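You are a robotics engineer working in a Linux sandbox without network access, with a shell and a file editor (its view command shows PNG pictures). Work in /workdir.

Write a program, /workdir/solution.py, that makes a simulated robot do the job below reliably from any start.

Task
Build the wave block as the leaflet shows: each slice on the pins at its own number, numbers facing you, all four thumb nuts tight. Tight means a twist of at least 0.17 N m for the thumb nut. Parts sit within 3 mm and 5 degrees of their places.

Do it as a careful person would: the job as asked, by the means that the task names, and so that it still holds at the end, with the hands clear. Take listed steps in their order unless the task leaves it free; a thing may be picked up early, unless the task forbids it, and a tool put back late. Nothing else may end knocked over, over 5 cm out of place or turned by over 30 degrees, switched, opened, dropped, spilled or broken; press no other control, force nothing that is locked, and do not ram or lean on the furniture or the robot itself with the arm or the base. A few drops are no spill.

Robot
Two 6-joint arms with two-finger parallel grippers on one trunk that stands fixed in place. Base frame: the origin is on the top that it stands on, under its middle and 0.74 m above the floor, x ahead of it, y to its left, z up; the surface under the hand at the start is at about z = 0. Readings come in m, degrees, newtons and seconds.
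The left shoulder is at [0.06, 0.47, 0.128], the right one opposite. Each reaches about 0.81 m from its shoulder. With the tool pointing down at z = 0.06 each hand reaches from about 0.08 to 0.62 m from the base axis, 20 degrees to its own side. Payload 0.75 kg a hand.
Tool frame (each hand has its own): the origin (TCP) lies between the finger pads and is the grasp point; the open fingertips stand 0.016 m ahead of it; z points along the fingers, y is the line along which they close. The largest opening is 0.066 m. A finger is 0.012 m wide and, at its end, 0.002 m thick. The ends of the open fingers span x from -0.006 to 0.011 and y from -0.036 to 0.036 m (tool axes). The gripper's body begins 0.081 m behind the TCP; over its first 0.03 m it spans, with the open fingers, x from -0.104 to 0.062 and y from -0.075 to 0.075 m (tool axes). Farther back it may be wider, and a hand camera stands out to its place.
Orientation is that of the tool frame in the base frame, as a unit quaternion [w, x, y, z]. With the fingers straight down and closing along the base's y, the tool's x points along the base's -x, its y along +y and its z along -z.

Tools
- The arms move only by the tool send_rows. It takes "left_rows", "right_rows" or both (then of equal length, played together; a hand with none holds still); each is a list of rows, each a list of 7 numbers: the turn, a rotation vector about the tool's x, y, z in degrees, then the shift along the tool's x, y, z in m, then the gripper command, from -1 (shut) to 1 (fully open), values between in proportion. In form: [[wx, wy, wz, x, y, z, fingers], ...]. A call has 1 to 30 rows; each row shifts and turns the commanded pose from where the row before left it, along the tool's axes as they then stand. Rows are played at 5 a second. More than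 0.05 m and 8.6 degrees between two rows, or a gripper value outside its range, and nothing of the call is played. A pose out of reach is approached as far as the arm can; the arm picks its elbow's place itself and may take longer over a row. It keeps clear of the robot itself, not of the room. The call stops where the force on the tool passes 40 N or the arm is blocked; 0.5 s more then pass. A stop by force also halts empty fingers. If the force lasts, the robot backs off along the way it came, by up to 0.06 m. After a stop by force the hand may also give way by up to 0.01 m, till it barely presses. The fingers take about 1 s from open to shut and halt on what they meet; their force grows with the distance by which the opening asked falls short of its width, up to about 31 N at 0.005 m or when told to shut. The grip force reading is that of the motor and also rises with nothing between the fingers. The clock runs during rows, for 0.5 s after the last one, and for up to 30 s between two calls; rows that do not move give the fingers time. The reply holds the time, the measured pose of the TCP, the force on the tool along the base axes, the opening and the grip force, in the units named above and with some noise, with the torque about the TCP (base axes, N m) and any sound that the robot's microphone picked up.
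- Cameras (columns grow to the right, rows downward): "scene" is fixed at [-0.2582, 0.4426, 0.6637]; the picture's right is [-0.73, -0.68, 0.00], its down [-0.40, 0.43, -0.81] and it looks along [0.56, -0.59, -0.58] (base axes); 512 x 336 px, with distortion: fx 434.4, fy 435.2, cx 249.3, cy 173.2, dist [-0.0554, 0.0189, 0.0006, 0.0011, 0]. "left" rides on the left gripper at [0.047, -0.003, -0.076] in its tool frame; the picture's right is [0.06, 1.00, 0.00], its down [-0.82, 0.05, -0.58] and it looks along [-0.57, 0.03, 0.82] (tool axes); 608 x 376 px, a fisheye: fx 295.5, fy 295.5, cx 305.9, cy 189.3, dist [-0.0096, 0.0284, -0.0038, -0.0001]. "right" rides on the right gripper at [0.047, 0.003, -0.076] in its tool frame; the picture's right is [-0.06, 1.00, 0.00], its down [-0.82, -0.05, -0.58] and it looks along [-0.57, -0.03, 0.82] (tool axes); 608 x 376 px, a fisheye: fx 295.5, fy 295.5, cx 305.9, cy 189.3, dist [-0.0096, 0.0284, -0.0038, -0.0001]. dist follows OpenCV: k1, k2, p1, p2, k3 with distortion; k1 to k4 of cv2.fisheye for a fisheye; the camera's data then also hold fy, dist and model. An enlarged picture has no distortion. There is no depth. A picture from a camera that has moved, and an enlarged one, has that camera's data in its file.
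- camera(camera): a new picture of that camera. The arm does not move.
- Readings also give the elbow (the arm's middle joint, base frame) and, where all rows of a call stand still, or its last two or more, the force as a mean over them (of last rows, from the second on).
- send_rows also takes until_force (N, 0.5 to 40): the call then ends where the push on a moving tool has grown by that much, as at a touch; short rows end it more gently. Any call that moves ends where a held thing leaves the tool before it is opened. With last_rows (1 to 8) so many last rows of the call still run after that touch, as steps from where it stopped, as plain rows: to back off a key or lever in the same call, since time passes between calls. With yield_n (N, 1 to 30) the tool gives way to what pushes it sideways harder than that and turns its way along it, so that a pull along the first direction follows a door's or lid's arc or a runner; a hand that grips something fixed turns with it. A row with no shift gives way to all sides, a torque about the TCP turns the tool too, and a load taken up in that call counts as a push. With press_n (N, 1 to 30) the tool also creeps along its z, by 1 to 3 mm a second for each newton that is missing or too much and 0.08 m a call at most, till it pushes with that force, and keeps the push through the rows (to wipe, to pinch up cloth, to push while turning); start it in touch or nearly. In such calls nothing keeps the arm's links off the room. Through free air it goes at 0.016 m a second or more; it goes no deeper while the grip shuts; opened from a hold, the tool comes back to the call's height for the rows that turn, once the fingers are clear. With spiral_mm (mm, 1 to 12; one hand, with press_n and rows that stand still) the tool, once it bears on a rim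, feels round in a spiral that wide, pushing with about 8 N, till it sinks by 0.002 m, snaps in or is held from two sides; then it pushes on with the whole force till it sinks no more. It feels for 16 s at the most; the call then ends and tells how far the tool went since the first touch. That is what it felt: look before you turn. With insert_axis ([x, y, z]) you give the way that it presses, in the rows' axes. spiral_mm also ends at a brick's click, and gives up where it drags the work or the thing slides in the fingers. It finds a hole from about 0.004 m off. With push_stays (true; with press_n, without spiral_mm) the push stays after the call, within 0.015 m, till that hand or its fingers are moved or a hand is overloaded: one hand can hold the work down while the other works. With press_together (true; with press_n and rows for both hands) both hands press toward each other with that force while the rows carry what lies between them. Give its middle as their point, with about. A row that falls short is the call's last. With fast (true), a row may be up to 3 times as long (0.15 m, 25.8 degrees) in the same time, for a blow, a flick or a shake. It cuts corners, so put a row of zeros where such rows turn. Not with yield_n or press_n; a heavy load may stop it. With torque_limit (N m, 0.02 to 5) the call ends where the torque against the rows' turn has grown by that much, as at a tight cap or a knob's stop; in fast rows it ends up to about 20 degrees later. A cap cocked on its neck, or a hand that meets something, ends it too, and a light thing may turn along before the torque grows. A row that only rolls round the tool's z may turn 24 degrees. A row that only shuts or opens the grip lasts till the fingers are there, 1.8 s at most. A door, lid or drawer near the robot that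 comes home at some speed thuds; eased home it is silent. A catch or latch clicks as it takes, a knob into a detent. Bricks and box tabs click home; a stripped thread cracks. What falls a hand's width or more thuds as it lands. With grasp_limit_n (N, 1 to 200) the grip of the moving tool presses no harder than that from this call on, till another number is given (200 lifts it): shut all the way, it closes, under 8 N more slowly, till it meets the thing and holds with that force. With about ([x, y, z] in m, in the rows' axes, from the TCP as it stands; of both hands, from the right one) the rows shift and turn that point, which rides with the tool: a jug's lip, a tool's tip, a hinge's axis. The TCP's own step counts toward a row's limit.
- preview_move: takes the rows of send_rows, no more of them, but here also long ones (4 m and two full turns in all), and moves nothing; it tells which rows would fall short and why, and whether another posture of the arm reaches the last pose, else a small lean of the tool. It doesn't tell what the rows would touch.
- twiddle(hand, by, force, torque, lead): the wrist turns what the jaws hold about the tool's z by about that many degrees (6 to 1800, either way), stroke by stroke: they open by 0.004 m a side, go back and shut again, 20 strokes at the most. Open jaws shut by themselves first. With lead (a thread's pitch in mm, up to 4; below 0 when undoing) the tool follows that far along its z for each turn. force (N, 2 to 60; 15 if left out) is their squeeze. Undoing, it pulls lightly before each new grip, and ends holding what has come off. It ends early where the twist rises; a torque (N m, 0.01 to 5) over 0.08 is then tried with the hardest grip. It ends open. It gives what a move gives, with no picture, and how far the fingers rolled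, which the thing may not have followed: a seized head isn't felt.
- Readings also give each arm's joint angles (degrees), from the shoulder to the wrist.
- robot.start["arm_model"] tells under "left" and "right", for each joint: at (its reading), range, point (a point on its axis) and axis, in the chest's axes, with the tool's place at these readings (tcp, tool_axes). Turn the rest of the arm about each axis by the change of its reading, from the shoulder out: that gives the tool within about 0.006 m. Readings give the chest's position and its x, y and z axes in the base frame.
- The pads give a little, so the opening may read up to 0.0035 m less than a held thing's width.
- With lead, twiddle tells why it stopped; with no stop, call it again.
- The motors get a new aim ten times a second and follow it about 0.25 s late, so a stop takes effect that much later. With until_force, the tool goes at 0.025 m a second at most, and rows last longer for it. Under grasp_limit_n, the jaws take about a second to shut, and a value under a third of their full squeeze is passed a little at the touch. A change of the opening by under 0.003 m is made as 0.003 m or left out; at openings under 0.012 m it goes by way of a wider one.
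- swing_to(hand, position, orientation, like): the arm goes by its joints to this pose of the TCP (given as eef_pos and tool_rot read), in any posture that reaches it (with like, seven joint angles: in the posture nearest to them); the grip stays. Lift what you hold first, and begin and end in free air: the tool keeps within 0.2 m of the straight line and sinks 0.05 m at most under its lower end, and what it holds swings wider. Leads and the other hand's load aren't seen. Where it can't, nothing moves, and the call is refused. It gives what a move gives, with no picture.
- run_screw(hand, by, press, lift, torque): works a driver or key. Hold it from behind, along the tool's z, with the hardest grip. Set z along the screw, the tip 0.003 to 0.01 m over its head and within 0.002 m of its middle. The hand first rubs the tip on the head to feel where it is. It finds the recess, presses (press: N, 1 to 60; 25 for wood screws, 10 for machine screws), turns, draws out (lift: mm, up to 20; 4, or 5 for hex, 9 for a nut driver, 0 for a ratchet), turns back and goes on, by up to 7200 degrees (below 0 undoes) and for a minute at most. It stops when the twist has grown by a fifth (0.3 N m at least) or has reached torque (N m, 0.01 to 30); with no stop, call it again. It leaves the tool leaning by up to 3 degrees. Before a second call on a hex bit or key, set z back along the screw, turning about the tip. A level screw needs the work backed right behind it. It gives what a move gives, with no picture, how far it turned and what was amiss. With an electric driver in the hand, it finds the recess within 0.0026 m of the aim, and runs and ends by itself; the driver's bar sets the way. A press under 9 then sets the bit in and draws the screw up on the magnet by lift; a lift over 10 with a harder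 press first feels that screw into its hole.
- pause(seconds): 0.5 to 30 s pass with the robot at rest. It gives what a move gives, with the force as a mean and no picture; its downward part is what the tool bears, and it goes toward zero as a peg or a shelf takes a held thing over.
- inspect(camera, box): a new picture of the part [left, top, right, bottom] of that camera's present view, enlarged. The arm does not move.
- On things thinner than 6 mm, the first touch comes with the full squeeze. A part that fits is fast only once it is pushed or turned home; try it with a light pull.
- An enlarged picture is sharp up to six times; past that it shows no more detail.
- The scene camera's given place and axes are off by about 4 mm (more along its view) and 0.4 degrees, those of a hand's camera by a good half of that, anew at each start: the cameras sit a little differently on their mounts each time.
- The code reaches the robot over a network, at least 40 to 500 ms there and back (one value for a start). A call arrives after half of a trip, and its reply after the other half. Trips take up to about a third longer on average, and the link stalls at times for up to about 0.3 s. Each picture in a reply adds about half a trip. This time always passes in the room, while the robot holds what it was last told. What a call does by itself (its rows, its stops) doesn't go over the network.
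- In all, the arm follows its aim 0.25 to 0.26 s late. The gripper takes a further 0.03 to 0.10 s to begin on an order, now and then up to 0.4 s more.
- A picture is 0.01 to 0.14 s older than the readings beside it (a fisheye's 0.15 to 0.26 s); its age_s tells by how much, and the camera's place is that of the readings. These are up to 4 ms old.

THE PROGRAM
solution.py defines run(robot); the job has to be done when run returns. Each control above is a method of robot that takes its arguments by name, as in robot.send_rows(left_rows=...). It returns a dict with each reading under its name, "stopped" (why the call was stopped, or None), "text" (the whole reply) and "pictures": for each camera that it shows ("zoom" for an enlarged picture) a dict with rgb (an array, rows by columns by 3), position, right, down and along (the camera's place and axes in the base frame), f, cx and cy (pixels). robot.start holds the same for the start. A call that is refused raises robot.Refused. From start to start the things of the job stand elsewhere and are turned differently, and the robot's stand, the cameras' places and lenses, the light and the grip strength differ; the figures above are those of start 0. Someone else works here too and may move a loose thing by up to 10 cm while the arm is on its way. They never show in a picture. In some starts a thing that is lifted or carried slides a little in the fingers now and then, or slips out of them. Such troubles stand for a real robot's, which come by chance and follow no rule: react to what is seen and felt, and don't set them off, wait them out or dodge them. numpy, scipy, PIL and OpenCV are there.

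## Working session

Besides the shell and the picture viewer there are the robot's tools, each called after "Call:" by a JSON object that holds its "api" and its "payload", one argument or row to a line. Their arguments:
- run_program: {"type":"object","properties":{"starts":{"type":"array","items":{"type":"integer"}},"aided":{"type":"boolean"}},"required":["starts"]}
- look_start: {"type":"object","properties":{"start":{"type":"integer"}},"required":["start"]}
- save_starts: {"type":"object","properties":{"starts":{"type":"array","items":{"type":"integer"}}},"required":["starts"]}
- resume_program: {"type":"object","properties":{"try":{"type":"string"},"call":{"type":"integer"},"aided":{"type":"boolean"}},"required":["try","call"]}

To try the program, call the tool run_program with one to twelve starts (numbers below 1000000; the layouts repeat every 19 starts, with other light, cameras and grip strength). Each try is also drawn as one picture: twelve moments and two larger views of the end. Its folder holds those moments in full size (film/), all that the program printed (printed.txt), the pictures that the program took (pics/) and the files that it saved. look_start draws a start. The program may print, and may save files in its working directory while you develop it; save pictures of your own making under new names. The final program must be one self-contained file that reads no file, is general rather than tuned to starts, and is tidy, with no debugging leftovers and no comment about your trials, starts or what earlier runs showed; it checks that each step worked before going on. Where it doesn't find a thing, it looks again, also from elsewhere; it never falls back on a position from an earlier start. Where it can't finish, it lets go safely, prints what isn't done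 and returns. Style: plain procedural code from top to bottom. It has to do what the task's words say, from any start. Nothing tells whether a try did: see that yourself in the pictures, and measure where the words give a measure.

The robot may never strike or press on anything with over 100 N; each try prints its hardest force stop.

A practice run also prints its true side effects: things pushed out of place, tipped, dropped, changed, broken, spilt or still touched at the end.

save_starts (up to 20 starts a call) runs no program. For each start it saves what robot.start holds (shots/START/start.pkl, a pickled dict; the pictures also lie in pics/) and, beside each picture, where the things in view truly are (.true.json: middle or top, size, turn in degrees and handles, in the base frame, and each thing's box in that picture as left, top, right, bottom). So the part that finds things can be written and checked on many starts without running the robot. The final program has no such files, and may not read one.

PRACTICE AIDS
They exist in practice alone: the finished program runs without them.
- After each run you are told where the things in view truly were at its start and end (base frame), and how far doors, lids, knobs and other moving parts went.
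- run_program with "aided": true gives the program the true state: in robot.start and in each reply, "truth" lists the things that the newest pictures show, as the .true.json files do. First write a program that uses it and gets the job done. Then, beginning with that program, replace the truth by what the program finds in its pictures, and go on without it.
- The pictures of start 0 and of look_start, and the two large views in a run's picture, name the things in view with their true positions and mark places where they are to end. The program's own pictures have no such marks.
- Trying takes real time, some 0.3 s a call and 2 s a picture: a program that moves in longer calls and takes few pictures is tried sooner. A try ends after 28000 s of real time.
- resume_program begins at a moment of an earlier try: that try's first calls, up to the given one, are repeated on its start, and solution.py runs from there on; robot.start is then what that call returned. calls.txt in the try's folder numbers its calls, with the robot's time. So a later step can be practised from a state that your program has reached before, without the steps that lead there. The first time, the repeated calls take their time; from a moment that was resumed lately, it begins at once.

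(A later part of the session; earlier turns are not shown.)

```bash
cd /workdir; cat src/75_handle.py; cat x18.py; cat x17.py
```

```text
# ---------------------------------------------------------------- taking and setting down

def lookout(job, arm, tool):
    """A clear pose behind a grasp from which the camera sees what the fingers will meet, or None."""
    skin, bodies = hand_skin(job, FULL_GAP), bodies_of(resting(job))
    for back in (0.03, 0.0, 0.06):
        for height in np.arange(max(0.04 - back, 0.0), 0.2, 0.01):
            path = way_up(arm, tool, tool[2, 3] - back * tool[2, 2] + height, back)
            if path and clearances(job, [tool_at(arm, path[-1])], skin, bodies)[0][0] > TRAVEL_ROOM + 0.001:
                return tool_at(arm, path[-1])
    return None


def refit(job, view, part):
    """Fit a loose part anew; returns how well the view bears it out, or None if it shows too little of it."""
    blockers = bodies_of(job["parts"] + job["fixtures"], part)
    guess = slid_to_ends(job, [view], part, at_rest(part), blockers)
    whole = len(visible_edges(dict(view, clear=np.ones_like(view["clear"])), part["shape"], guess, ())[0])
    fit = fit_nearby(view, part["shape"], guess, level_spread(guess, 4, 3), blockers, (9, 6, 4, 2.5, 1.5, 1.5))
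    note('  refit', name_of(part), (fit['pose'][:3,3]-at_rest(part)[:3,3])*1000, yaw_of(inverse(guess)@fit['pose']), fit['support'], fit['count'], whole)
    if fit["count"] < max(25, (0.2 if part["kind"] == "bar" else 0.35) * whole):
        return None
    if fit["support"] > SEEN:
        part["pose"] = fit["pose"]
    return fit["support"]


def is_misread(job, view, part):
    """Whether this view shows another number on a slice, or shows it the other way round."""
    scores = number_scores(job, view, part["pose"], bodies_of(resting(job), part))
    note('  number', part['number'], scores[part['number'] - 1, 0], 'best', int(scores.argmax()) // 2 + 1, int(scores.argmax()) % 2, np.sort(scores.ravel())[-2:])
    return scores.max() > max(0.6, scores[part["number"] - 1, 0] + 0.15)


def observe(job, hand, focus):
    """Look at a part and the loose ones around it; returns whether it is there as it was thought to be."""
    view = look(job, hand)
    clear_clutter(job, [view])
    for part in loose_parts(job):
        if part is not focus and apart(part["pose"], focus["pose"])[0] < 0.12:
            support = refit(job, view, part)
            part["doubtful"] |= support is not None and support < 0.6 * GONE
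    support = refit(job, view, focus)
    focus["doubtful"] = support is None or support <= SEEN
    if focus["number"] and not focus["doubtful"] and is_misread(job, view, focus):
        focus["doubtful"] = focus["misread"] = True
    return not focus["doubtful"]


def reach_for(job, part, grasps, slack):
    """Bring the open fingers round a part, looking on the way; returns its pose as each hand sees it, or None."""
    arms, seen = job["arms"], {}
    for hand, grasp in grasps.items():
        arms[hand]["grip"] = grip_for(opening_for(grasp, slack) + 0.02)
        above = lookout(job, arms[hand], part["pose"] @ grasp["pose"])
        if above is None or travel(job, hand, above) or not observe(job, hand, part):
            return None
        seen[hand], skin = part["pose"], hand_skin(job, opening_for(grasp, slack))
        if clearances(job, [part["pose"] @ grasp["pose"]], skin, bodies_of(resting(job), part))[0][0] < 0:
            note('no room any more')
            return None
    for hand, grasp in grasps.items():
        arms[hand]["grip"], part["pose"] = grip_for(opening_for(grasp, slack)), seen[hand]
        if travel(job, hand, raised(seen[hand] @ grasp["pose"], 0.0025), careful=True):
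            return None
        support = refit(job, look(job, hand), part)
        part["doubtful"] = support is not None and support < GONE
        if part["doubtful"] or apart(seen[hand] @ grasp["pose"], part["pose"] @ grasp["pose"])[0] > 0.008:
            return None
        seen[hand] = part["pose"]
    tools = {hand: seen[hand] @ grasp["pose"] for hand, grasp in grasps.items()}
    settle(job, tools, 0.0015, 0.7, 3)
    return seen if all(apart(arms[hand]["pose"], tool)[0] < 0.005 for hand, tool in tools.items()) else None


def is_holding(arm):
    return arm["grasp"]["width"] - 0.006 < arm["gap"] < arm["grasp"]["width"] + 0.002


def pick(job, part, grasps, slack):
    """Take the part with each hand that has a grasp; returns whether all of them hold it."""
    make_way_for(job, next(iter(grasps)))
    seen = reach_for(job, part, {hand: approach_of(grasp) for hand, grasp in grasps.items()}, slack)
    if not seen:
        return False
    set_gap(job, grasps, 0.0)
    for hand, grasp in grasps.items():
        slip = step_of(inverse(job["arms"][hand]["pose"]) @ seen[hand] @ grasp["pose"])
        hold = pose_of(slip * [1, 0, 1, 0, 1, 0]) @ inverse(grasp["pose"])
        job["arms"][hand].update(held=part, grasp=grasp, hold=hold)
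        note('gripped', name_of(part), hand, job['arms'][hand]['gap']*1000, grasp['width']*1000, slip/spread(1,1))
    if not all(is_holding(job["arms"][hand]) for hand in grasps):
        let_go(job, grasps, slack)
        part["doubtful"] = True
    return not part["doubtful"]


def let_go(job, hands, slack):
    """Stop pressing, and open the fingers by slack."""
    arms = [job["arms"][hand] for hand in hands]
    if any(arm["force"][2] > 1.5 * BEYOND_FRICTION for arm in arms):
        play(job, {arm["hand"]: [arm["joints"]] for arm in arms}, free=False)
        note('  eased', *[arm['force'] for arm in arms])
    for arm in arms:
        arm["held"] = None
    set_gap(job, hands, opening_for(arms[0]["grasp"], slack))


def held_pose(arm):
    return arm["pose"] @ arm["hold"]


def check_hold(job, hand, view):
    """Fit the held part in a view of its hand, as it may have slid between the pads; returns whether it was seen."""
    arm, blockers = job["arms"][hand], bodies_of(resting(job))
    hold = inverse(view["tool"]) @ slid_to_ends(job, [view], arm["held"], view["tool"] @ arm["hold"], blockers)
    pads, closing = carry(inverse(hold), PAD), np.abs(hold[1, :3])
    shape, sigma = shape_about(arm["held"]["shape"], pads), spread(3.0 - 1.5 * closing, 0.7 + 2.3 * closing)
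    slides = [(x, z, angle) for z in (0, 0.007, 0.013) for x in (0, -0.005, 0.005) for angle in (0, -7, 7)]
    best = {"support": 0.0}
    for x, z, angle in slides:
        slid = frame(PAD + [x, 0, z], turn("y", angle)) @ frame(-PAD) @ hold @ frame(pads)
        fit = fit_pose([view], shape, view["tool"] @ slid, sigma, blockers, (10, 8, 6, 4, 2.5, 1.5, 1.5))
        if fit["support"] > best["support"] + 0.04:
            best = fit
        if best["support"] > 0.6:
            break
    note('  hold', *([step_of(inverse(view['tool'] @ arm['hold'] @ frame(pads)) @ best['pose'])/spread(1,1), best['support'], best['count'], (x, z, angle)] if 'pose' in best else ['unseen']))
    if best["support"] < SEEN:
        return False
    arm["hold"] = inverse(view["tool"]) @ best["pose"] @ frame(-pads)
    arm["held"]["pose"] = held_pose(arm)
    return True


def carry_to(job, hands, goal, careful):
    """Take what one hand or both hold to a pose, over whatever is in the way; returns why not, or None."""
    arms = [job["arms"][hand] for hand in hands]
    if len(arms) == 1:
        return travel(job, arms[0]["hand"], goal @ inverse(arms[0]["hold"]), careful)
    start = blend(held_pose(arms[0]), held_pose(arms[1]), 0.5)
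    way = bar_way(job, arms[0]["held"], start, goal, bodies_of(resting(job)))
    paths = {arm["hand"]: [joints_for(arm, pose @ inverse(start) @ arm["pose"], -3.0) for pose in way or ()]
             for arm in arms}
    if not way or any(joints is None for path in paths.values() for joints in path):
        return "no clear way"
    return play(job, paths, still=CALM_ROWS)


def lead(job, goals, height, pace=0.006, **options):
    """Take what the hands hold straight to this height over its goal as each hand knows it."""
    return glide(job, {hand: raised(goal, height) @ inverse(job["arms"][hand]["hold"]) for hand, goal in goals.items()},
                 pace, **options)


def height_over(arm, goal):
    """How high the held part is over its goal, at the place where this hand grips it."""
    return arm["pose"][2, 3] - (goal @ inverse(arm["hold"]))[2, 3]


def put_down(job, hands, spot):
    """Set what the hands hold on the table; returns whether it got there."""
    part, goals = job["arms"][hands[0]]["held"], {}
    if carry_to(job, hands, raised(spot, 0.018), False):
        return False
    for hand in hands:
        check_hold(job, hand, look(job, hand))
        tips = carry(spot @ inverse(job["arms"][hand]["hold"]), hand_skin(job, job["arms"][hand]["gap"]))[:, 2].min()
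        goals[hand] = raised(spot, max(0.0, 0.004 - tips))
    if lead(job, goals, 0.007, still=1) or lead(job, goals, -0.002, 0.004, free=False):
        return False
    note('put', name_of(part), (part['pose'][:3,3]-spot[:3,3])*1000, job['arms'][hands[0]]['force'])
    let_go(job, hands, PICK_SLACK)
    part["pose"], part["rest"] = lying_like(part["pose"], spot), spot
    return True


def slide(job, hands, spot):
    """Slide what the hands hold over the table to a spot; returns whether it got there."""
    part = job["arms"][hands[0]]["held"]
    stop = lead(job, dict.fromkeys(hands, spot), 0.0, 0.005, free=False)
    let_go(job, hands, TIGHT_SLACK)
    part["pose"] = at_rest(part)
    return not stop


def roll_over(job, bar, touches, goal):
    """Press the shut fingertips on a bar that lies on its side, and draw them toward the goal, so that it rolls."""
    hand, across = next(iter(touches)), frame((goal - bar["pose"])[:3, 3])
    arm = job["arms"][hand]
    make_way_for(job, hand)
    if reach_for(job, bar, touches, 0.0):
        low = raised(arm["pose"], -ROLL_PRESS)
        way = poses_between(arm["pose"], low, 0.003) + poses_between(low, across @ low, 0.003)
        path = [joints_for(arm, pose, -3.0) for pose in way]
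        if all(joints is not None for joints in path):
            play(job, {hand: path}, still=1, free=False)
            note('  rolled', (arm['pose'] - across @ low)[:3,3]*1000, arm['force'])
            rise(job, hand, 0.06)
    bar["doubtful"] = bar["misread"] = True


# ---------------------------------------------------------------- seating

def work_shape(job):
    """The plate with the slices, spacers and bars that sit on it, as one shape."""
    shape = dict(job["shapes"]["plate"])
    for part in job["parts"]:
        if part["place"] is not None and part["kind"] != "nut":
            own, place = part["shape"], part["place"]
            shape["points"] = np.vstack([shape["points"], carry(place, own["points"][::2])])
            shape["tangents"] = np.vstack([shape["tangents"], own["tangents"][::2] @ place[:3, :3].T])
            shape["solids"] = shape["solids"] + [solid_of(carry(place, solid["corners"])) for solid in own["solids"]]
    return shape


def local_plate(job, view):
    """The plate's pose as this view shows it, which takes out the arm's errors at this place."""
    blockers = bodies_of([part for part in job["parts"] if part["place"] is None or part["kind"] == "nut"])
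    fit = fit_nearby(view, work_shape(job), job["plate"], spread((3, 3, 1.5), 0.3), blockers, (8, 6, 4, 2.5, 1.5, 1.5))
    note('  plate', step_of(inverse(job['plate'])@fit['pose'])/spread(1,1), fit['support'], fit['count'])
    return fit["pose"] if fit["support"] > 0.4 else job["plate"]


def meet_pins(job, hands, place):
    """Sight the held part and its place, and lower it till it bears on its pins or has entered them.

    Returns the pose at which it will sit as each hand sees it, or None if the hands were stopped.
    """
    goals, entry = {}, ENTRY[job["arms"][hands[0]]["held"]["kind"]]
    for hand in hands:
        view = look(job, hand)
        check_hold(job, hand, view)
        goals[hand] = local_plate(job, view) @ place
    for height in (0.007, 0.003):
        if lead(job, goals, entry + height, still=1):
            return None
        note('  off', *[step_of(inverse(goals[h] @ inverse(job['arms'][h]['hold']) @ frame(PAD)) @ job['arms'][h]['pose'] @ frame(PAD))/spread(1,1) for h in hands])
    stop = lead(job, goals, entry - 0.0055, 0.003, free=False)
    note('  enter', *[(1000 * (height_over(job['arms'][h], goals[h]) - entry), *job['arms'][h]['force']) for h in hands])
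    return None if stop else goals


def feel_down(job, hand, force, width):
    """Press down and feel round in a spiral this wide (m) till what the hand holds sinks onto its pins."""
    arm, robot = job["arms"][hand], job["robot"]
    down = [float(value) for value in -arm["aim"][2, :3]]
    reply = robot.send_rows(**{hand + "_rows": [[0.0] * 6 + [arm["grip"]]] * 3}, press_n=force,
                            spiral_mm=1000 * width, insert_axis=down)
    note('  spiral', reply['t'], reply['text'][reply['text'].find('tool went'):][:75].replace('\n',' '))
    if not reply["stopped"]:
        # A spiral that has run out leaves the hand pushing sideways; a stop at a touch takes that push away.
        row = [0.0] * 3 + [0.002 * value for value in down] + [arm["grip"]]
        reply = robot.send_rows(**{hand + "_rows": [row] * 3}, until_force=0.5)
    take_readings(job, reply)
    lose_aim(arm)


def lower_onto(job, hands, place):
    """Lower the held slice, spacer or bar onto its pins or studs; returns whether it is seen to be down."""
    arms, goals = [job["arms"][hand] for hand in hands], meet_pins(job, hands, place)
    if not goals:
        return False
    entered = ENTRY[arms[0]["held"]["kind"]] - 0.0025
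    for arm in arms:
        if height_over(arm, goals[arm["hand"]]) > entered:
            feel_down(job, arm["hand"], *((8, 0.004) if len(arms) == 1 else (6, 0.003)))
    if not all(height_over(arm, goals[arm["hand"]]) < entered and is_holding(arm) for arm in arms):
        return False
    below = {arm["hand"]: raised(held_pose(arm), -height_over(arm, goals[arm["hand"]])) for arm in arms}
    lead(job, below, -0.003, 0.005, free=False)
    note('  down', *[(1000 * height_over(job['arms'][h], goals[h]), *job['arms'][h]['force']) for h in hands])
    for hand in hands:
        check_hold(job, hand, look(job, hand))
    return all(height_over(arm, goals[arm["hand"]]) < 0.005 and is_holding(arm) for arm in arms)


def lift_off(job, hands, place):
    """Raise the held part straight off its pins for another go; returns whether the hands still have it."""
    arms = [job["arms"][hand] for hand in hands]
    if not all(is_holding(arm) for arm in arms):
        return False
    height = (job["plate"] @ place)[2, 3] + ENTRY[arms[0]["held"]["kind"]] + 0.012
    stop = lead(job, {arm["hand"]: raised(held_pose(arm), -held_pose(arm)[2, 3]) for arm in arms}, height, still=1)
    return not stop and all(is_holding(arm) and held_pose(arm)[2, 3] > height - 0.007 for arm in arms)


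def is_seated(job, view, part, place, slack=0.0035):
    """Whether the view shows the part on its place; a view from above tells its height only within slack (m)."""
    goal = local_plate(job, view) @ place
    fit = fit_pose([view], part["shape"], goal, spread(2, 2), bodies_of(job["parts"] + job["fixtures"], part))
    note('  seated', name_of(part), step_of(inverse(goal) @ fit['pose'])/spread(1,1), fit['support'], fit['count'])
    shift = fit["pose"][:3, 3] - goal[:3, 3]
    return (fit["count"] >= 20 and fit["support"] > 0.4 and np.linalg.norm(shift[:2]) < 0.003
            and abs(shift[2]) < slack and apart(goal, fit["pose"])[1] < 4)


def seat(job, hands, place):
    """Put the held slice, spacer or bar on its place in the plate's frame; returns whether it sits there."""
    part = job["arms"][hands[0]]["held"]
    if carry_to(job, hands, over_seat(job, part, job["plate"] @ place), True):
        return False
    for _ in range(4):
        if lower_onto(job, hands, place):
            break
        if not lift_off(job, hands, place):
            return False
    else:
        return False
    let_go(job, hands, SEAT_SLACK)
    part["pose"], part["place"] = job["plate"] @ place, place
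    for hand in hands:
        rise(job, hand, 0.06)
    if not all(is_seated(job, look(job, hand), part, place) for hand in hands):
        part["place"] = None
    return part["place"] is not None
def run(robot):
    import pickle
    job=pickle.load(open('/workdir/runs/043_start249/job_spacer1_411.pkl','rb')); job['robot']=robot; job['views']=[]
    plan=plan_next(job,'bar',0); part=plan['part']; hands=list(plan['grasps']); origin=at_rest(part)
    for h,g in plan['grasps'].items():
        job['arms'][h].update(held=part, grasp=g, hold=inverse(g['pose']), grip=-1.0)
    take_readings(job, robot.start)
    for a in job['arms'].values(): lose_aim(a)
    note('start', robot.start.get('stopped'), [(a['gap'], a['pose'][:3,3].round(3).tolist(), a['force']) for a in job['arms'].values()])
    part['bound for']=inverse(job['plate'])@plan['goal']
    robot.camera(camera='scene'); look(job,'left'); look(job,'right')
    checkpoint(job,'lost')
    if not give_back(job, hands, origin):
        part["pose"] = raised(part["pose"], min(0.0, origin[2, 3] + 0.03 - part["pose"][2, 3]))
        part["doubtful"] = part["misread"] = True
        clear_doubts(job)
        find_missing(job, [part["kind"]], part["pose"][:2, 3])
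    checkpoint(job,'after')
    note([(name_of(p), p['pose'][:3,3].round(4).tolist(), yaw_of(p['pose'])) for p in loose_parts(job,'bar')])
    note(plan_next(job,'bar',0) is None)
def resume_job(robot):
    import glob, pickle
    best=None
    for f in open('/workdir/resume_from.txt').read().split():
        j=pickle.load(open('/workdir/'+f,'rb'))
        e=sum(np.abs(j['arms'][h]['read'][:3,3]-robot.start[h+'_eef_pos']).sum() for h in HANDS)
        if best is None or e<best[0]: best=e,f
    print(best)
    job=load_job(robot,'/workdir/'+best[1])
    for a in job['arms'].values(): lose_aim(a)
    for p in job['parts']: p.setdefault('bound for', None)
    return job
def run(robot):
    job=resume_job(robot)
    for kind, index in [(kind, index) for kind, count in KIT.items() for index in range(count)]:
        if kind == 'nut': break
        if len(placed_parts(job, kind)) > index: continue
        if not install(job, kind, index): note('GAVE UP'); break
    clear_hands(job); print(left_undone(job))
_is_seated=is_seated; _lower_onto=lower_onto; _DONE=set()
def is_seated(job, view, part, place, slack=0.0035):
    r=_is_seated(job, view, part, place, slack)
    key=name_of(part)
    if key in ('slice 10','a spacer','a bar') and key not in _DONE:
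        _DONE.add(key); note('INJECT denied', key, r); return False
    return r
def lower_onto(job, hands, place):
    part=job['arms'][hands[0]]['held']; key=name_of(part)
    if key in ('slice 11','slice 12') and key not in _DONE:
        _DONE.add(key); note('INJECT aslant', key)
        # turn the goal so that one hole meets its pin and the other does not
        bad = place @ frame((0,0.0305,0)) @ frame(rotation=turn('z', 4 if key=='slice 11' else -4)) @ frame((0,-0.0305,0))
        meet_pins(job, hands, bad); return True
    return _lower_onto(job, hands, place)
def find_missing(job, kinds, near):
    if any(lacking(job['parts'], k) for k in kinds): note('WOULD SEARCH'); raise RuntimeError('missing')
```

```bash
cd /workdir; cat x19.py; cat t77.py; cat src/40_arm.py; sed -n 1,251p src/45_room.py
```

```text
def run(robot):
    job=load_job(robot,'/workdir/runs/044_start249/job_after_17.pkl')
    for a in job['arms'].values(): lose_aim(a)
    bar=min(loose_parts(job,'bar'), key=lambda p:p['pose'][0,3]); hand='right'; arm=job['arms'][hand]
    make_way_for(job,hand)
    for u0,press in ((0.0,3),(0.002,6)):
        arm['grip']=1.0
        tool=bar['pose']@frame((0,0,FOOT_HEIGHT),pointing(90))@frame((-0.003,0,-0.018))
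        note(travel(job,hand,raised(tool,0.07))); observe(job,hand,bar)
        arm['grip']=-1.0
        tool=bar['pose']@frame((-u0,0,FOOT_HEIGHT),pointing(90))@frame((-0.003,0,-0.018))
        note(travel(job,hand,raised(tool,0.006),careful=True)); settle(job,{hand:raised(tool,0.002)})
        glide(job,{hand:raised(tool,-0.001)},0.002,free=False); look(job,hand)
        note('at', (arm['pose']-tool)[:3,3]*1000, arm['force'])
        step=[float(v) for v in arm['aim'][:3,:3].T@bar['pose'][:3,0]*-0.002]
        for k in range(3):
            r=robot.send_rows(right_rows=[[0.0]*3+step+[-1.0]]*4, press_n=press); take_readings(job,r); lose_aim(arm)
            note('moved', (arm['pose']-tool)[:3,3]*1000, arm['force'], r['stopped']); look(job,hand)
        arm['grip']=1.0; rise(job,hand,0.08); look(job,hand)
        bar['doubtful']=bar['misread']=True; clear_doubts(job)
        bar=min(loose_parts(job,'bar'), key=lambda p:p['pose'][0,3])
exec(open('t75.py').read().split("if __name__")[0])
for d,ns in (('042',(482,484,486,489)),('044',(487,489,491,493)),('045',(542,544,546,548))):
    job=pickle.load(open('runs/044_start249/job_lost_3.pkl','rb')); job['views']=[]; job['shapes']=kit_shapes()
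    for p in job['parts']: p['on side']=False
    for a in job['arms'].values(): part=a['held']; a['held']=None
    part['pose']=raised(part['pose'],0.03-part['pose'][2,3]); part['doubtful']=part['misread']=True
    views=[view_from(job,'runs/%s_start249/pics/%d_right.png'%(d,n)) for n in ns]
    t=time.time(); search_again(job, part['pose'][:2,3], views); print(time.time()-t)
    print([(name_of(p), p['pose'][:3,3].round(4).tolist(), yaw_of(p['pose']), p['doubtful'], p['on side']) for p in loose_parts(job,'bar')])
    t=time.time(); plan=plan_next(job,'bar',0); print(time.time()-t)

# ---------------------------------------------------------------- the arms

def pointing(yaw, lean=0.0, side=0.0):
    """Tool axes: straight down with the camera looking along yaw, then leant back and to the side."""
    return turn("z", yaw) @ turn("y", lean) @ turn("x", side) @ DOWN


def arm_points(arm, joints):
    """Elbow, wrist and the tool's pose for these joint angles."""
    rotation = turn("z", joints[0]) @ turn("y", joints[1])
    elbow = arm["shoulder"] + rotation @ UPPER_ARM
    rotation = rotation @ turn("y", joints[2])
    wrist = elbow + rotation[:, 2] * FOREARM
    rotation = rotation @ turn("z", joints[3]) @ turn("y", joints[4]) @ turn("z", joints[5])
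    return elbow, wrist, frame(wrist + rotation[:, 2] * WRIST_TO_TCP, rotation)


def solve_joints(arm, pose):
    """Joint angles with the elbow up that put the tool there, or as near as the arm's length lets it."""
    x, y, z = pose[:3, 3] - pose[:3, 2] * WRIST_TO_TCP - arm["shoulder"]
    upper, crook = math.hypot(UPPER_ARM[0], UPPER_ARM[2]), math.atan2(UPPER_ARM[0], UPPER_ARM[2])
    span = min(max(math.sqrt(x * x + y * y + z * z), 0.02), upper + FOREARM - 1e-6)
    swing = math.degrees(math.atan2(y, x))
    rise = math.acos((upper ** 2 + span ** 2 - FOREARM ** 2) / (2 * upper * span))
    shoulder = math.degrees(math.atan2(math.hypot(x, y), z) - rise - crook)
    elbow = math.degrees(math.acos((span ** 2 - upper ** 2 - FOREARM ** 2) / (2 * upper * FOREARM)) + crook)
    rest = (turn("z", swing) @ turn("y", shoulder + elbow)).T @ pose[:3, :3]
    wrist = math.atan2(rest[1, 2], rest[0, 2]), math.acos(min(1.0, rest[2, 2])), math.atan2(rest[2, 1], -rest[2, 0])
    return np.array([swing, shoulder, elbow, *np.degrees(wrist)])


def tool_at(arm, joints):
    """Where the fingers truly are at these joint readings."""
    return arm_points(arm, joints + arm["offsets"])[2] @ arm["tweak"]


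def joints_for(arm, pose, margin=0.0):
    """The joint readings at which the fingers truly are at this pose, or None out of reach."""
    true = solve_joints(arm, pose @ inverse(arm["tweak"]))
    joints = true - arm["offsets"]
    within = np.all(joints > JOINT_LOW + margin) and np.all(joints < JOINT_HIGH - margin)
    return joints if within and true[2] > STRAIGHT_ELBOW else None


def take_readings(job, reply):
    for hand, arm in job["arms"].items():
        w, x, y, z = reply[hand + "_tool_rot"]
        arm["read"] = frame(reply[hand + "_eef_pos"], Rotation.from_quat([x, y, z, w]).as_matrix())
        arm["joints"] = solve_joints(arm, arm["read"])
        arm["pose"] = tool_at(arm, arm["joints"])
        arm["gap"] = reply[hand + "_finger_gap"]
        arm["force"], arm["torque"] = np.array(reply[hand + "_wrist_force"]), np.array(reply[hand + "_torque"])
        if arm["held"]:
            arm["held"]["pose"] = arm["pose"] @ arm["hold"]


def new_arm(start, hand):
    chest = frame(start["chest position"], np.array(start["chest axes"]).T)
    return {"hand": hand, "shoulder": carry(chest, start["arm_model"][hand]["point"][1]),
            "offsets": np.zeros(6), "tweak": np.eye(4), "mount": np.eye(4), "mount support": 0.0, "bias": np.zeros(6),
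            "heading": np.zeros(6), "aim known": True, "grip": 1.0, "held": None, "hold": None, "grasp": None,
            "sightings": [], "failures": []}


def aim_for(arm, joints):
    """The aim that brings the joints here: it leads them against their weight and the friction they meet."""
    elbow, wrist, tool = arm_points(arm, joints)
    upper, fore, hand = np.diff([arm["shoulder"], elbow, wrist, tool[:3, 3]], axis=0) @ turn("z", joints[0])[:, 0]
    levers = np.array([0, upper + 0.7 * fore + 0.15 * hand, fore + 0.2 * hand, 0, 0, 0])
    lead = arm["heading"] * (JOINT_FRICTION + FRICTION_PER_LEVER * np.abs(levers)) - SAG_PER_LEVER * levers
    return arm_points(arm, joints + lead + arm["bias"])[2]


def rows_between(start, end, grip, count):
    step = step_of(inverse(start) @ end) / count
    return [[*map(float, np.degrees(step[3:])), *map(float, rotation_of(step[3:] * index).T @ step[:3]), float(grip)]
            for index in range(count)]


def aims_along(arm, path):
    aims = []
    for before, joints in zip([arm["joints"]] + path, path):
        arm["heading"] = np.clip((joints - before) / 0.1, -1, 1)
        aims.append(aim_for(arm, joints))
    return aims


def take_reply(job, reply, hands):
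    """Keep a move's readings; returns why it stopped, or None."""
    take_readings(job, reply)
    for hand in hands:
        if reply["stopped"]:
            lose_aim(job["arms"][hand])
        elif hand + " hand out of reach" in reply["text"]:
            note('short', reply['text'][reply['text'].find(hand + " hand out of reach"):][:200].replace('\n',' '))
            job["arms"][hand]["aim known"] = False
    return reply["stopped"]


def play(job, paths, still=0, free=True, **options):
    """Lead each hand that has a path through its joint angles; returns why it stopped, or None."""
    arms = [job["arms"][hand] for hand in paths]
    rows = {arm["hand"]: [] for arm in arms}
    for aims in zip(*(aims_along(arm, paths[arm["hand"]]) for arm in arms)):
        sizes = [apart(arm["aim"], aim) for arm, aim in zip(arms, aims)]
        count = max(int(max(shift / ROW_SHIFT, angle / ROW_TURN)) + 1 for shift, angle in sizes)
        for arm, aim in zip(arms, aims):
            rows[arm["hand"]] += rows_between(arm["aim"], aim, arm["grip"], count)
            arm["aim"] = aim
    for arm in arms:
        rows[arm["hand"]] += [[0.0] * 6 + [float(arm["grip"])]] * still
    for first in range(0, len(rows[arms[0]["hand"]]), ROWS_PER_CALL):
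        batch = {hand + "_rows": part[first:first + ROWS_PER_CALL] for hand, part in rows.items()}
        stop = take_reply(job, job["robot"].send_rows(**batch, **options), paths)
        if stop:
            return stop
    for arm in arms if free else ():
        miss = paths[arm["hand"]][-1] - arm["joints"]
        if not arm["aim known"]:
            arm.update({"aim": aim_for(arm, arm["joints"]), "aim known": True})
        elif np.abs(miss).max() < 3.0:
            arm["bias"] = np.clip(arm["bias"] + 0.5 * np.clip(miss, -1.0, 1.0), -3.0, 3.0)
        else:
            note('big miss', arm['hand'], miss, arm['force'])
            arm["aim known"] = False
    return None


def lose_aim(arm):
    """After a stop or a call that has led the hand by itself, its aim is only roughly known till its next free move."""
    arm.update({"heading": np.zeros(6), "aim known": False})
    arm["aim"] = aim_for(arm, arm["joints"])


def joint_line(arm, start, end, shift=0.04, angle=7.0):
    """Evenly spaced joint angles after start and up to end, about one row apart."""
    poses = [arm_points(arm, start + (end - start) * share)[2] for share in np.linspace(0, 1, 7)]
    sizes = np.array([apart(first, second) for first, second in zip(poses, poses[1:])])
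    count = int(6 * (sizes / [shift, angle]).max()) + 1
    return [start + (end - start) * (index + 1) / count for index in range(count)]


def blend(start, end, share):
    step = step_of(inverse(start) @ end)
    return start @ pose_of(step * share)


def straight_line(arm, end, count):
    """Joint angles along a straight way of the tool to this pose, or None if the arm can't follow it."""
    path = [joints_for(arm, blend(arm["pose"], end, (index + 1) / count), -3.0) for index in range(count)]
    if any(joints is None for joints in path) or np.abs(np.diff([arm["joints"]] + path, axis=0)).max() > 60:
        return None
    return path


def glide(job, goals, pace=0.012, **options):
    """Move the hands straight to their goals, by about pace (m) a row; returns why they stopped, or None."""
    arms = [job["arms"][hand] for hand in goals]
    sizes = [apart(arm["pose"], goals[arm["hand"]]) for arm in arms]
    count = max(int(max(shift / pace, angle / 5.0)) + 1 for shift, angle in sizes)
    paths = {arm["hand"]: straight_line(arm, goals[arm["hand"]], count) for arm in arms}
    if any(path is None for path in paths.values()):
        return "out of reach"
    return play(job, paths, **options)


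def settle(job, goals, shift=0.0006, angle=0.4, tries=4):
    """Nudge the hands till they are at their goals or one bears on something; returns whether they are there."""
    pairs = [(job["arms"][hand], goal) for hand, goal in goals.items()]
    for attempt in range(tries + 1):
        sizes = [apart(arm["pose"], goal) for arm, goal in pairs]
        note('   settle', attempt, *[(job["arms"][hand]["pose"][:3,3]-goal[:3,3])*1000 for hand, goal in goals.items()], sizes[0][1])
        if all(size[0] < shift and size[1] < angle for size in sizes):
            return True
        bearing = any(arm["force"][2] > BEYOND_FRICTION and arm["pose"][2, 3] > goal[2, 3] for arm, goal in pairs)
        if attempt == tries or bearing or glide(job, goals, still=1):
            return False


def grip_for(gap):
    return float(np.clip(2 * gap / FULL_GAP - 1, -1, 1))


def set_gap(job, hands, gap):
    """Open or shut the fingers where they are; a gap of 0 grips with the whole force."""
    for hand in hands:
        job["arms"][hand]["grip"] = grip_for(gap)
    take_reply(job, job["robot"].send_rows(**{hand + "_rows": [[0.0] * 6 + [grip_for(gap)]] for hand in hands}), hands)


def roll(job, hand, degrees, gap, pace, x=0.0, **options):
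    """Set the fingers, then roll the tool by pace degrees a row about its z, or about a line this far along its x.

    Returns why it stopped, or None.
    """
    arm = job["arms"][hand]
    arm["grip"], count = grip_for(gap), int(abs(degrees) / pace - 1e-6) + 1
    step = upright(x, 0, 0, degrees / count) @ frame((-x, 0, 0))
    arm["aim"] = arm["aim"] @ np.linalg.matrix_power(step, count)
    row = [0.0, 0.0, float(degrees / count), *map(float, step[:3, 3]), arm["grip"]]
    rows = [[0.0] * 6 + [arm["grip"]]] + [row] * count
    return take_reply(job, job["robot"].send_rows(**{hand + "_rows": rows}, **options), [hand])


# ---------------------------------------------------------------- keeping clear of things

def skin_of(solids, spacing):
    """Points about spacing apart on the solids' surfaces, their corners and edges included."""
    corners, edges, faces = [solid["corners"] for solid in solids], [], []
    for body in corners:
        for a, b, c in body[ConvexHull(body).simplices]:
            count = int(2 * np.linalg.norm([b - a, c - a, c - b], axis=1).max() / spacing) + 1
            u, v = np.array([(u, v) for u in range(count + 1) for v in range(count + 1 - u)]).T
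            points = a + (u[:, None] * (b - a) + v[:, None] * (c - a)) / count
            edges.append(points[(u == 0) | (v == 0) | (u + v == count)])
            faces.append(points)
    points = np.vstack(corners + edges + faces)
    return np.vstack(corners + [points[np.unique(np.round(points / spacing), axis=0, return_index=True)[1]]])


def hand_skin(job, gap):
    fingers = job["finger skin"] + [0, gap / 2, 0]
    return np.vstack([fingers, fingers * [1, -1, 1], job["palm skin"]])


def load_skin(job, arm):
    """The hand with what it holds, in the tool's frame."""
    skin = hand_skin(job, arm["gap"] if arm["held"] else max(arm["gap"], (arm["grip"] + 1) * FULL_GAP / 2))
    return np.vstack([skin, carry(arm["hold"], arm["held"]["shape"]["skin"])]) if arm["held"] else skin


def room_bodies(arms):
    """The wall behind the table with the trunk, and the room that the robot keeps round its arms' bases."""
    posts = [((0, 0), TRUNK_PROFILE)]
    posts += [(arm["shoulder"][:2], profile) for arm in arms.values() for profile in BASE_PROFILES]
    solids = [solid_of(np.vstack([circle(x, y, z, radius, 16) for radius, z in profile])) for (x, y), profile in posts]
    return [([box(WORK_AREA[1], 1.5, -1, 1, 0, 1), solids[0]], np.eye(4)), (solids[1:], np.eye(4))]


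def arm_bodies(arm):
    """An arm's hand and forearm."""
    links = arm_points(arm, arm["joints"] + arm["offsets"])[:2]
    forearm = solid_of(np.vstack([point + box(*[-0.03, 0.03] * 3)["corners"] for point in links]))
    return [([box(*limits) for limits in HAND_BOXES] + finger_solids(arm["gap"]), arm["pose"]), ([forearm], np.eye(4))]


def resting(job):
    """All things that aren't in a hand."""
    held = [arm["held"] for arm in job["arms"].values()]
    return [part for part in job["parts"] + job["fixtures"] if not any(part is one for one in held)]


def loose_parts(job, kind=None):
    return [part for part in resting(job) if part["kind"] in ([kind] if kind else KIT) and part["place"] is None]


def placed_parts(job, kind):
    return [part for part in job["parts"] if part["kind"] == kind and part["place"] is not None]


def bodies_of(parts, but=None):
    return [(part["shape"]["solids"], part["pose"]) for part in parts if part is not but]


def distances(points, bodies, enough=0.02):
    """How far each point is at least from the bodies, up to enough; below 0 inside them."""
    layout, points = points.shape[:-1], points.reshape(-1, 3)
    room = np.full(len(points), enough)
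    low, high = points.min(0) - enough, points.max(0) + enough
    for solids, pose in bodies:
        for solid in solids:
            corners = carry(pose, solid["corners"])
            first, last = corners.min(0), corners.max(0)
            if np.any(first > high) or np.any(last < low):
                continue
            near = np.nonzero(points[:, 2] < last[2] + enough)[0]
            for axis in (0, 1):
                along = points[near, axis]
                near = near[(along > first[axis] - enough) & (along < last[axis] + enough)]
            beyond = carry(inverse(pose), points[near]) @ solid["planes"][:, :3].T + solid["planes"][:, 3]
            room[near] = np.minimum(room[near], beyond.max(1))
    return room.reshape(layout)


def carried(poses, skin):
    poses = np.array(poses)
    return skin @ poses[:, :3, :3].transpose(0, 2, 1) + poses[:, None, :3, 3]


def clearances(job, poses, skin, bodies):
    """The room that is left around the skin at each pose, and the height of its lowest point."""
    points = carried(poses, skin)
    clutter = sample(job["clutter"], (points[..., 1::-1] - (WORK_AREA[2], WORK_AREA[0])) / CLUTTER_CELL, True)
    room = np.minimum(distances(points, bodies + job["room"]), np.where(clutter > 0, points[..., 2] - clutter, 1.0))
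    return room.min(1), points[..., 2].min(1)


def way_up(arm, pose, height, back=0.0):
    """Joint angles that draw the tool back and take it up to a height, inward where the reach ends; or None."""
    inward = unit((arm["shoulder"] - pose[:3, 3]) * [1, 1, 0])
    path = [arm["joints"] if np.array_equal(pose, arm["pose"]) else joints_for(arm, pose, -5.0)]
    for _ in range(round(back / 0.01)):
        pose = pose @ frame((0, 0, -0.01))
        path.append(joints_for(arm, pose, -2.0))
    while path[-1] is not None and pose[2, 3] < height - 1e-6:
        pose = raised(pose, min(0.008 + 0.006 * len(path), 0.03, height - pose[2, 3]))
        for _ in range(10):
            joints = joints_for(arm, pose, -2.0)
            if joints is not None:
                break
            pose = frame(0.005 * inward) @ pose
        path.append(joints)
    return None if any(joints is None for joints in path) else path


def path_room(job, arm, path, skin, bodies):
    """Clearance and lowest height at the joint angles of a path and half way between them."""
    steps = path + [(first + second) / 2 for first, second in zip(path, path[1:])]
    return clearances(job, [tool_at(arm, joints) for joints in steps], skin, bodies)


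def home_of(arm):
    return frame(arm["shoulder"] * [1, 1, 0] + HOME, DOWN)


def is_clear_leg(job, arm, leg, skin, bodies):
    """Whether a way out of a tight place keeps off things, or at least gets hardly nearer to them than it starts."""
    room = path_room(job, arm, leg, skin, bodies)[0]
    return room.min() > min(room[0], 0.004) - 0.0025


def way_out(job, arm, pose, height, backs, need, skin, bodies):
    """A clear way from a pose up to a height at which the hand has the room that it needs, or None."""
    for back in backs:
        leg = way_up(arm, pose, height, back)
        if (leg and clearances(job, [tool_at(arm, leg[-1])], skin, bodies)[0][0] >= need
                and is_clear_leg(job, arm, leg, skin, bodies)):
            return leg
    return None


def obstacles_for(job, arm):
    return bodies_of(resting(job)) + arm_bodies(job["arms"][HANDS[arm["hand"] == HANDS[0]]])


def sunk_route(job, arm, up, across, down, skin, bodies):
    """A route lowered as far as the things under it allow, so that a small part doesn't fall far if it slips."""
    tops = [carry(part["pose"], part["shape"]["skin"])[:, 2].max() for part in loose_parts(job)]
    floor, depths = max(tops + [NUT_HEIGHT]) + TRAVEL_ROOM, np.arange(0, 0.16, 0.01)
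    poses, heights = [tool_at(arm, joints) for joints in across], []
    for pose in poses:
        room, low = clearances(job, [raised(pose, -depth) for depth in depths], skin, bodies)
        heights.append(pose[2, 3] - depths[np.cumprod((room[1:] > TRAVEL_ROOM + 0.003) & (low[1:] > floor)).sum()])
    steps = np.arange(len(poses))
    heights = np.max(heights - 0.025 * np.maximum(np.abs(steps - steps[:, None]) - 1, 0), axis=1)
    sunk = [joints_for(arm, raised(pose, min(height - pose[2, 3], 0)), -2.0) for pose, height in zip(poses, heights)]
    if any(joints is None for joints in sunk) or path_room(job, arm, sunk, skin, bodies)[0].min() < TRAVEL_ROOM - 0.003:
        return up, across, down
    legs = []
    for leg, top in ((up, sunk[0]), (down, sunk[-1])):
        lower = [joints for joints in leg[1:] if tool_at(arm, joints)[2, 3] < tool_at(arm, top)[2, 3] - 0.004]
        legs.append(leg[:1] + lower + [top])
    if all(is_clear_leg(job, arm, leg, skin, bodies) for leg in legs):
        return legs[0], sunk, legs[1]
    return up, across, down


def find_route(job, arm, goal):
    """A clear way to the goal in three legs of joint angles: up, across and down; or None."""
    skin, bodies = load_skin(job, arm), obstacles_for(job, arm)
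    ends, home = [arm["pose"], goal], joints_for(arm, home_of(arm))
    safe = TRAVEL_HEIGHT if np.linalg.norm((goal - arm["pose"])[:2, 3]) > 0.06 else TRAVEL_ROOM
    choices = [(safe, [0.0], [], TRAVEL_ROOM)]
    for need in (TRAVEL_ROOM, TRAVEL_ROOM / 2):
        choices += [(safe, BACKS, [], need), (safe, BACKS, [home], need), (TRAVEL_ROOM, BACKS, [], need)]
    for floor, backs, detour, need in choices:
        lowest = [max(end[2, 3], end[2, 3] + floor + 0.001 - carry(end, skin)[:, 2].min()) for end in ends]
        for height in np.arange(min(lowest), 0.37, 0.02):
            up, down = (way_out(job, arm, end, height, backs, need, skin, bodies) for end in ends)
            if up is None or down is None:
                continue
            across = [up[-1]]
            for joints in detour + [down[-1]]:
                across += joint_line(arm, across[-1], joints)
            room, low = path_room(job, arm, across, skin, bodies)
            if room.min() >= need and low.min() >= floor:
                if arm["held"] and arm["held"]["kind"] in ("nut", "spacer"):
                    up, across, down = sunk_route(job, arm, up, across, down, skin, bodies)
                return up[1:], across[1:], down[-2::-1]
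    return None


def back_off(job, arm):
    """Take a hand that has no way straight up to the roomiest place nearby; returns whether it has moved."""
    skin, bodies = load_skin(job, arm), obstacles_for(job, arm)
    if way_out(job, arm, arm["pose"], max(arm["pose"][2, 3], 0.2), BACKS, TRAVEL_ROOM / 2, skin, bodies):
        return False
    ends = [frame((x, y, z)) @ arm["pose"] for z in (0.07, 0.02) for x in (0, -0.06, 0.06) for y in (0, -0.06, 0.06)]
    for index in np.argsort(-clearances(job, ends, skin, bodies)[0], kind="stable"):
        path = straight_line(arm, ends[index], 6)
        if path and is_clear_leg(job, arm, [arm["joints"]] + path, skin, bodies):
            note('backing off', arm['hand'], (ends[index] - arm['pose'])[:3, 3])
            return not play(job, {arm["hand"]: path}, still=1)
    return False


def travel(job, hand, goal, careful=False):
    """Take the hand to a pose over whatever is in the way; returns why it didn't get there, or None."""
    arm = job["arms"][hand]
    route = find_route(job, arm, goal)
    if route is None and back_off(job, arm):
        route = find_route(job, arm, goal)
    if route is None:
        note('no route', hand, arm['pose'][:3,3], goal[:3,3])
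        return "no clear way"
    up, across, down = route
    path = up + up[-1:] + across
    if careful and down:
        # Near the end of its reach the hand comes down aslant at first; it settles where its way turns upright.
        steps = np.diff([tool_at(arm, joints)[:2, 3] for joints in path[-1:] + down], axis=0)
        aslant = int(np.argmin(np.linalg.norm(steps, axis=1) > 0.003))
        if aslant:
            note('aslant', hand, aslant, len(down))
            path, down = path + path[-1:] + down[:aslant], down[aslant:]
        stop = play(job, {hand: path}, still=1)
        if stop or not settle(job, {hand: tool_at(arm, path[-1])}, 0.002, 1.0) and is_astray(arm, path[-1]):
            return stop or "fell short"
        path = down
    elif down:
        path += across[-1:] + down
    stop = play(job, {hand: path}, still=CALM_ROWS)
    if not stop and is_astray(arm, path[-1]) and apart(arm["pose"], goal)[0] < 0.03:
        stop = glide(job, {hand: goal}, still=CALM_ROWS)
    return stop or ("fell short" if is_astray(arm, path[-1]) else None)


def is_astray(arm, joints):
    shift, angle = apart(arm["pose"], tool_at(arm, joints))
    return shift > 0.02 or angle > 6


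def rise(job, hand, by):
    """Lift the hand straight up; returns why it stopped, or None."""
    arm = job["arms"][hand]
    path = way_up(arm, arm["pose"], arm["pose"][2, 3] + by)
    return play(job, {hand: path[1:]}, still=CALM_ROWS) if path else "out of reach"


def make_way_for(job, hand):
    """Send the other hand home, out of this one's way."""
    for arm in job["arms"].values():
        if arm["hand"] != hand and apart(arm["pose"], home_of(arm))[0] > 0.05:
            travel(job, arm["hand"], home_of(arm))
```

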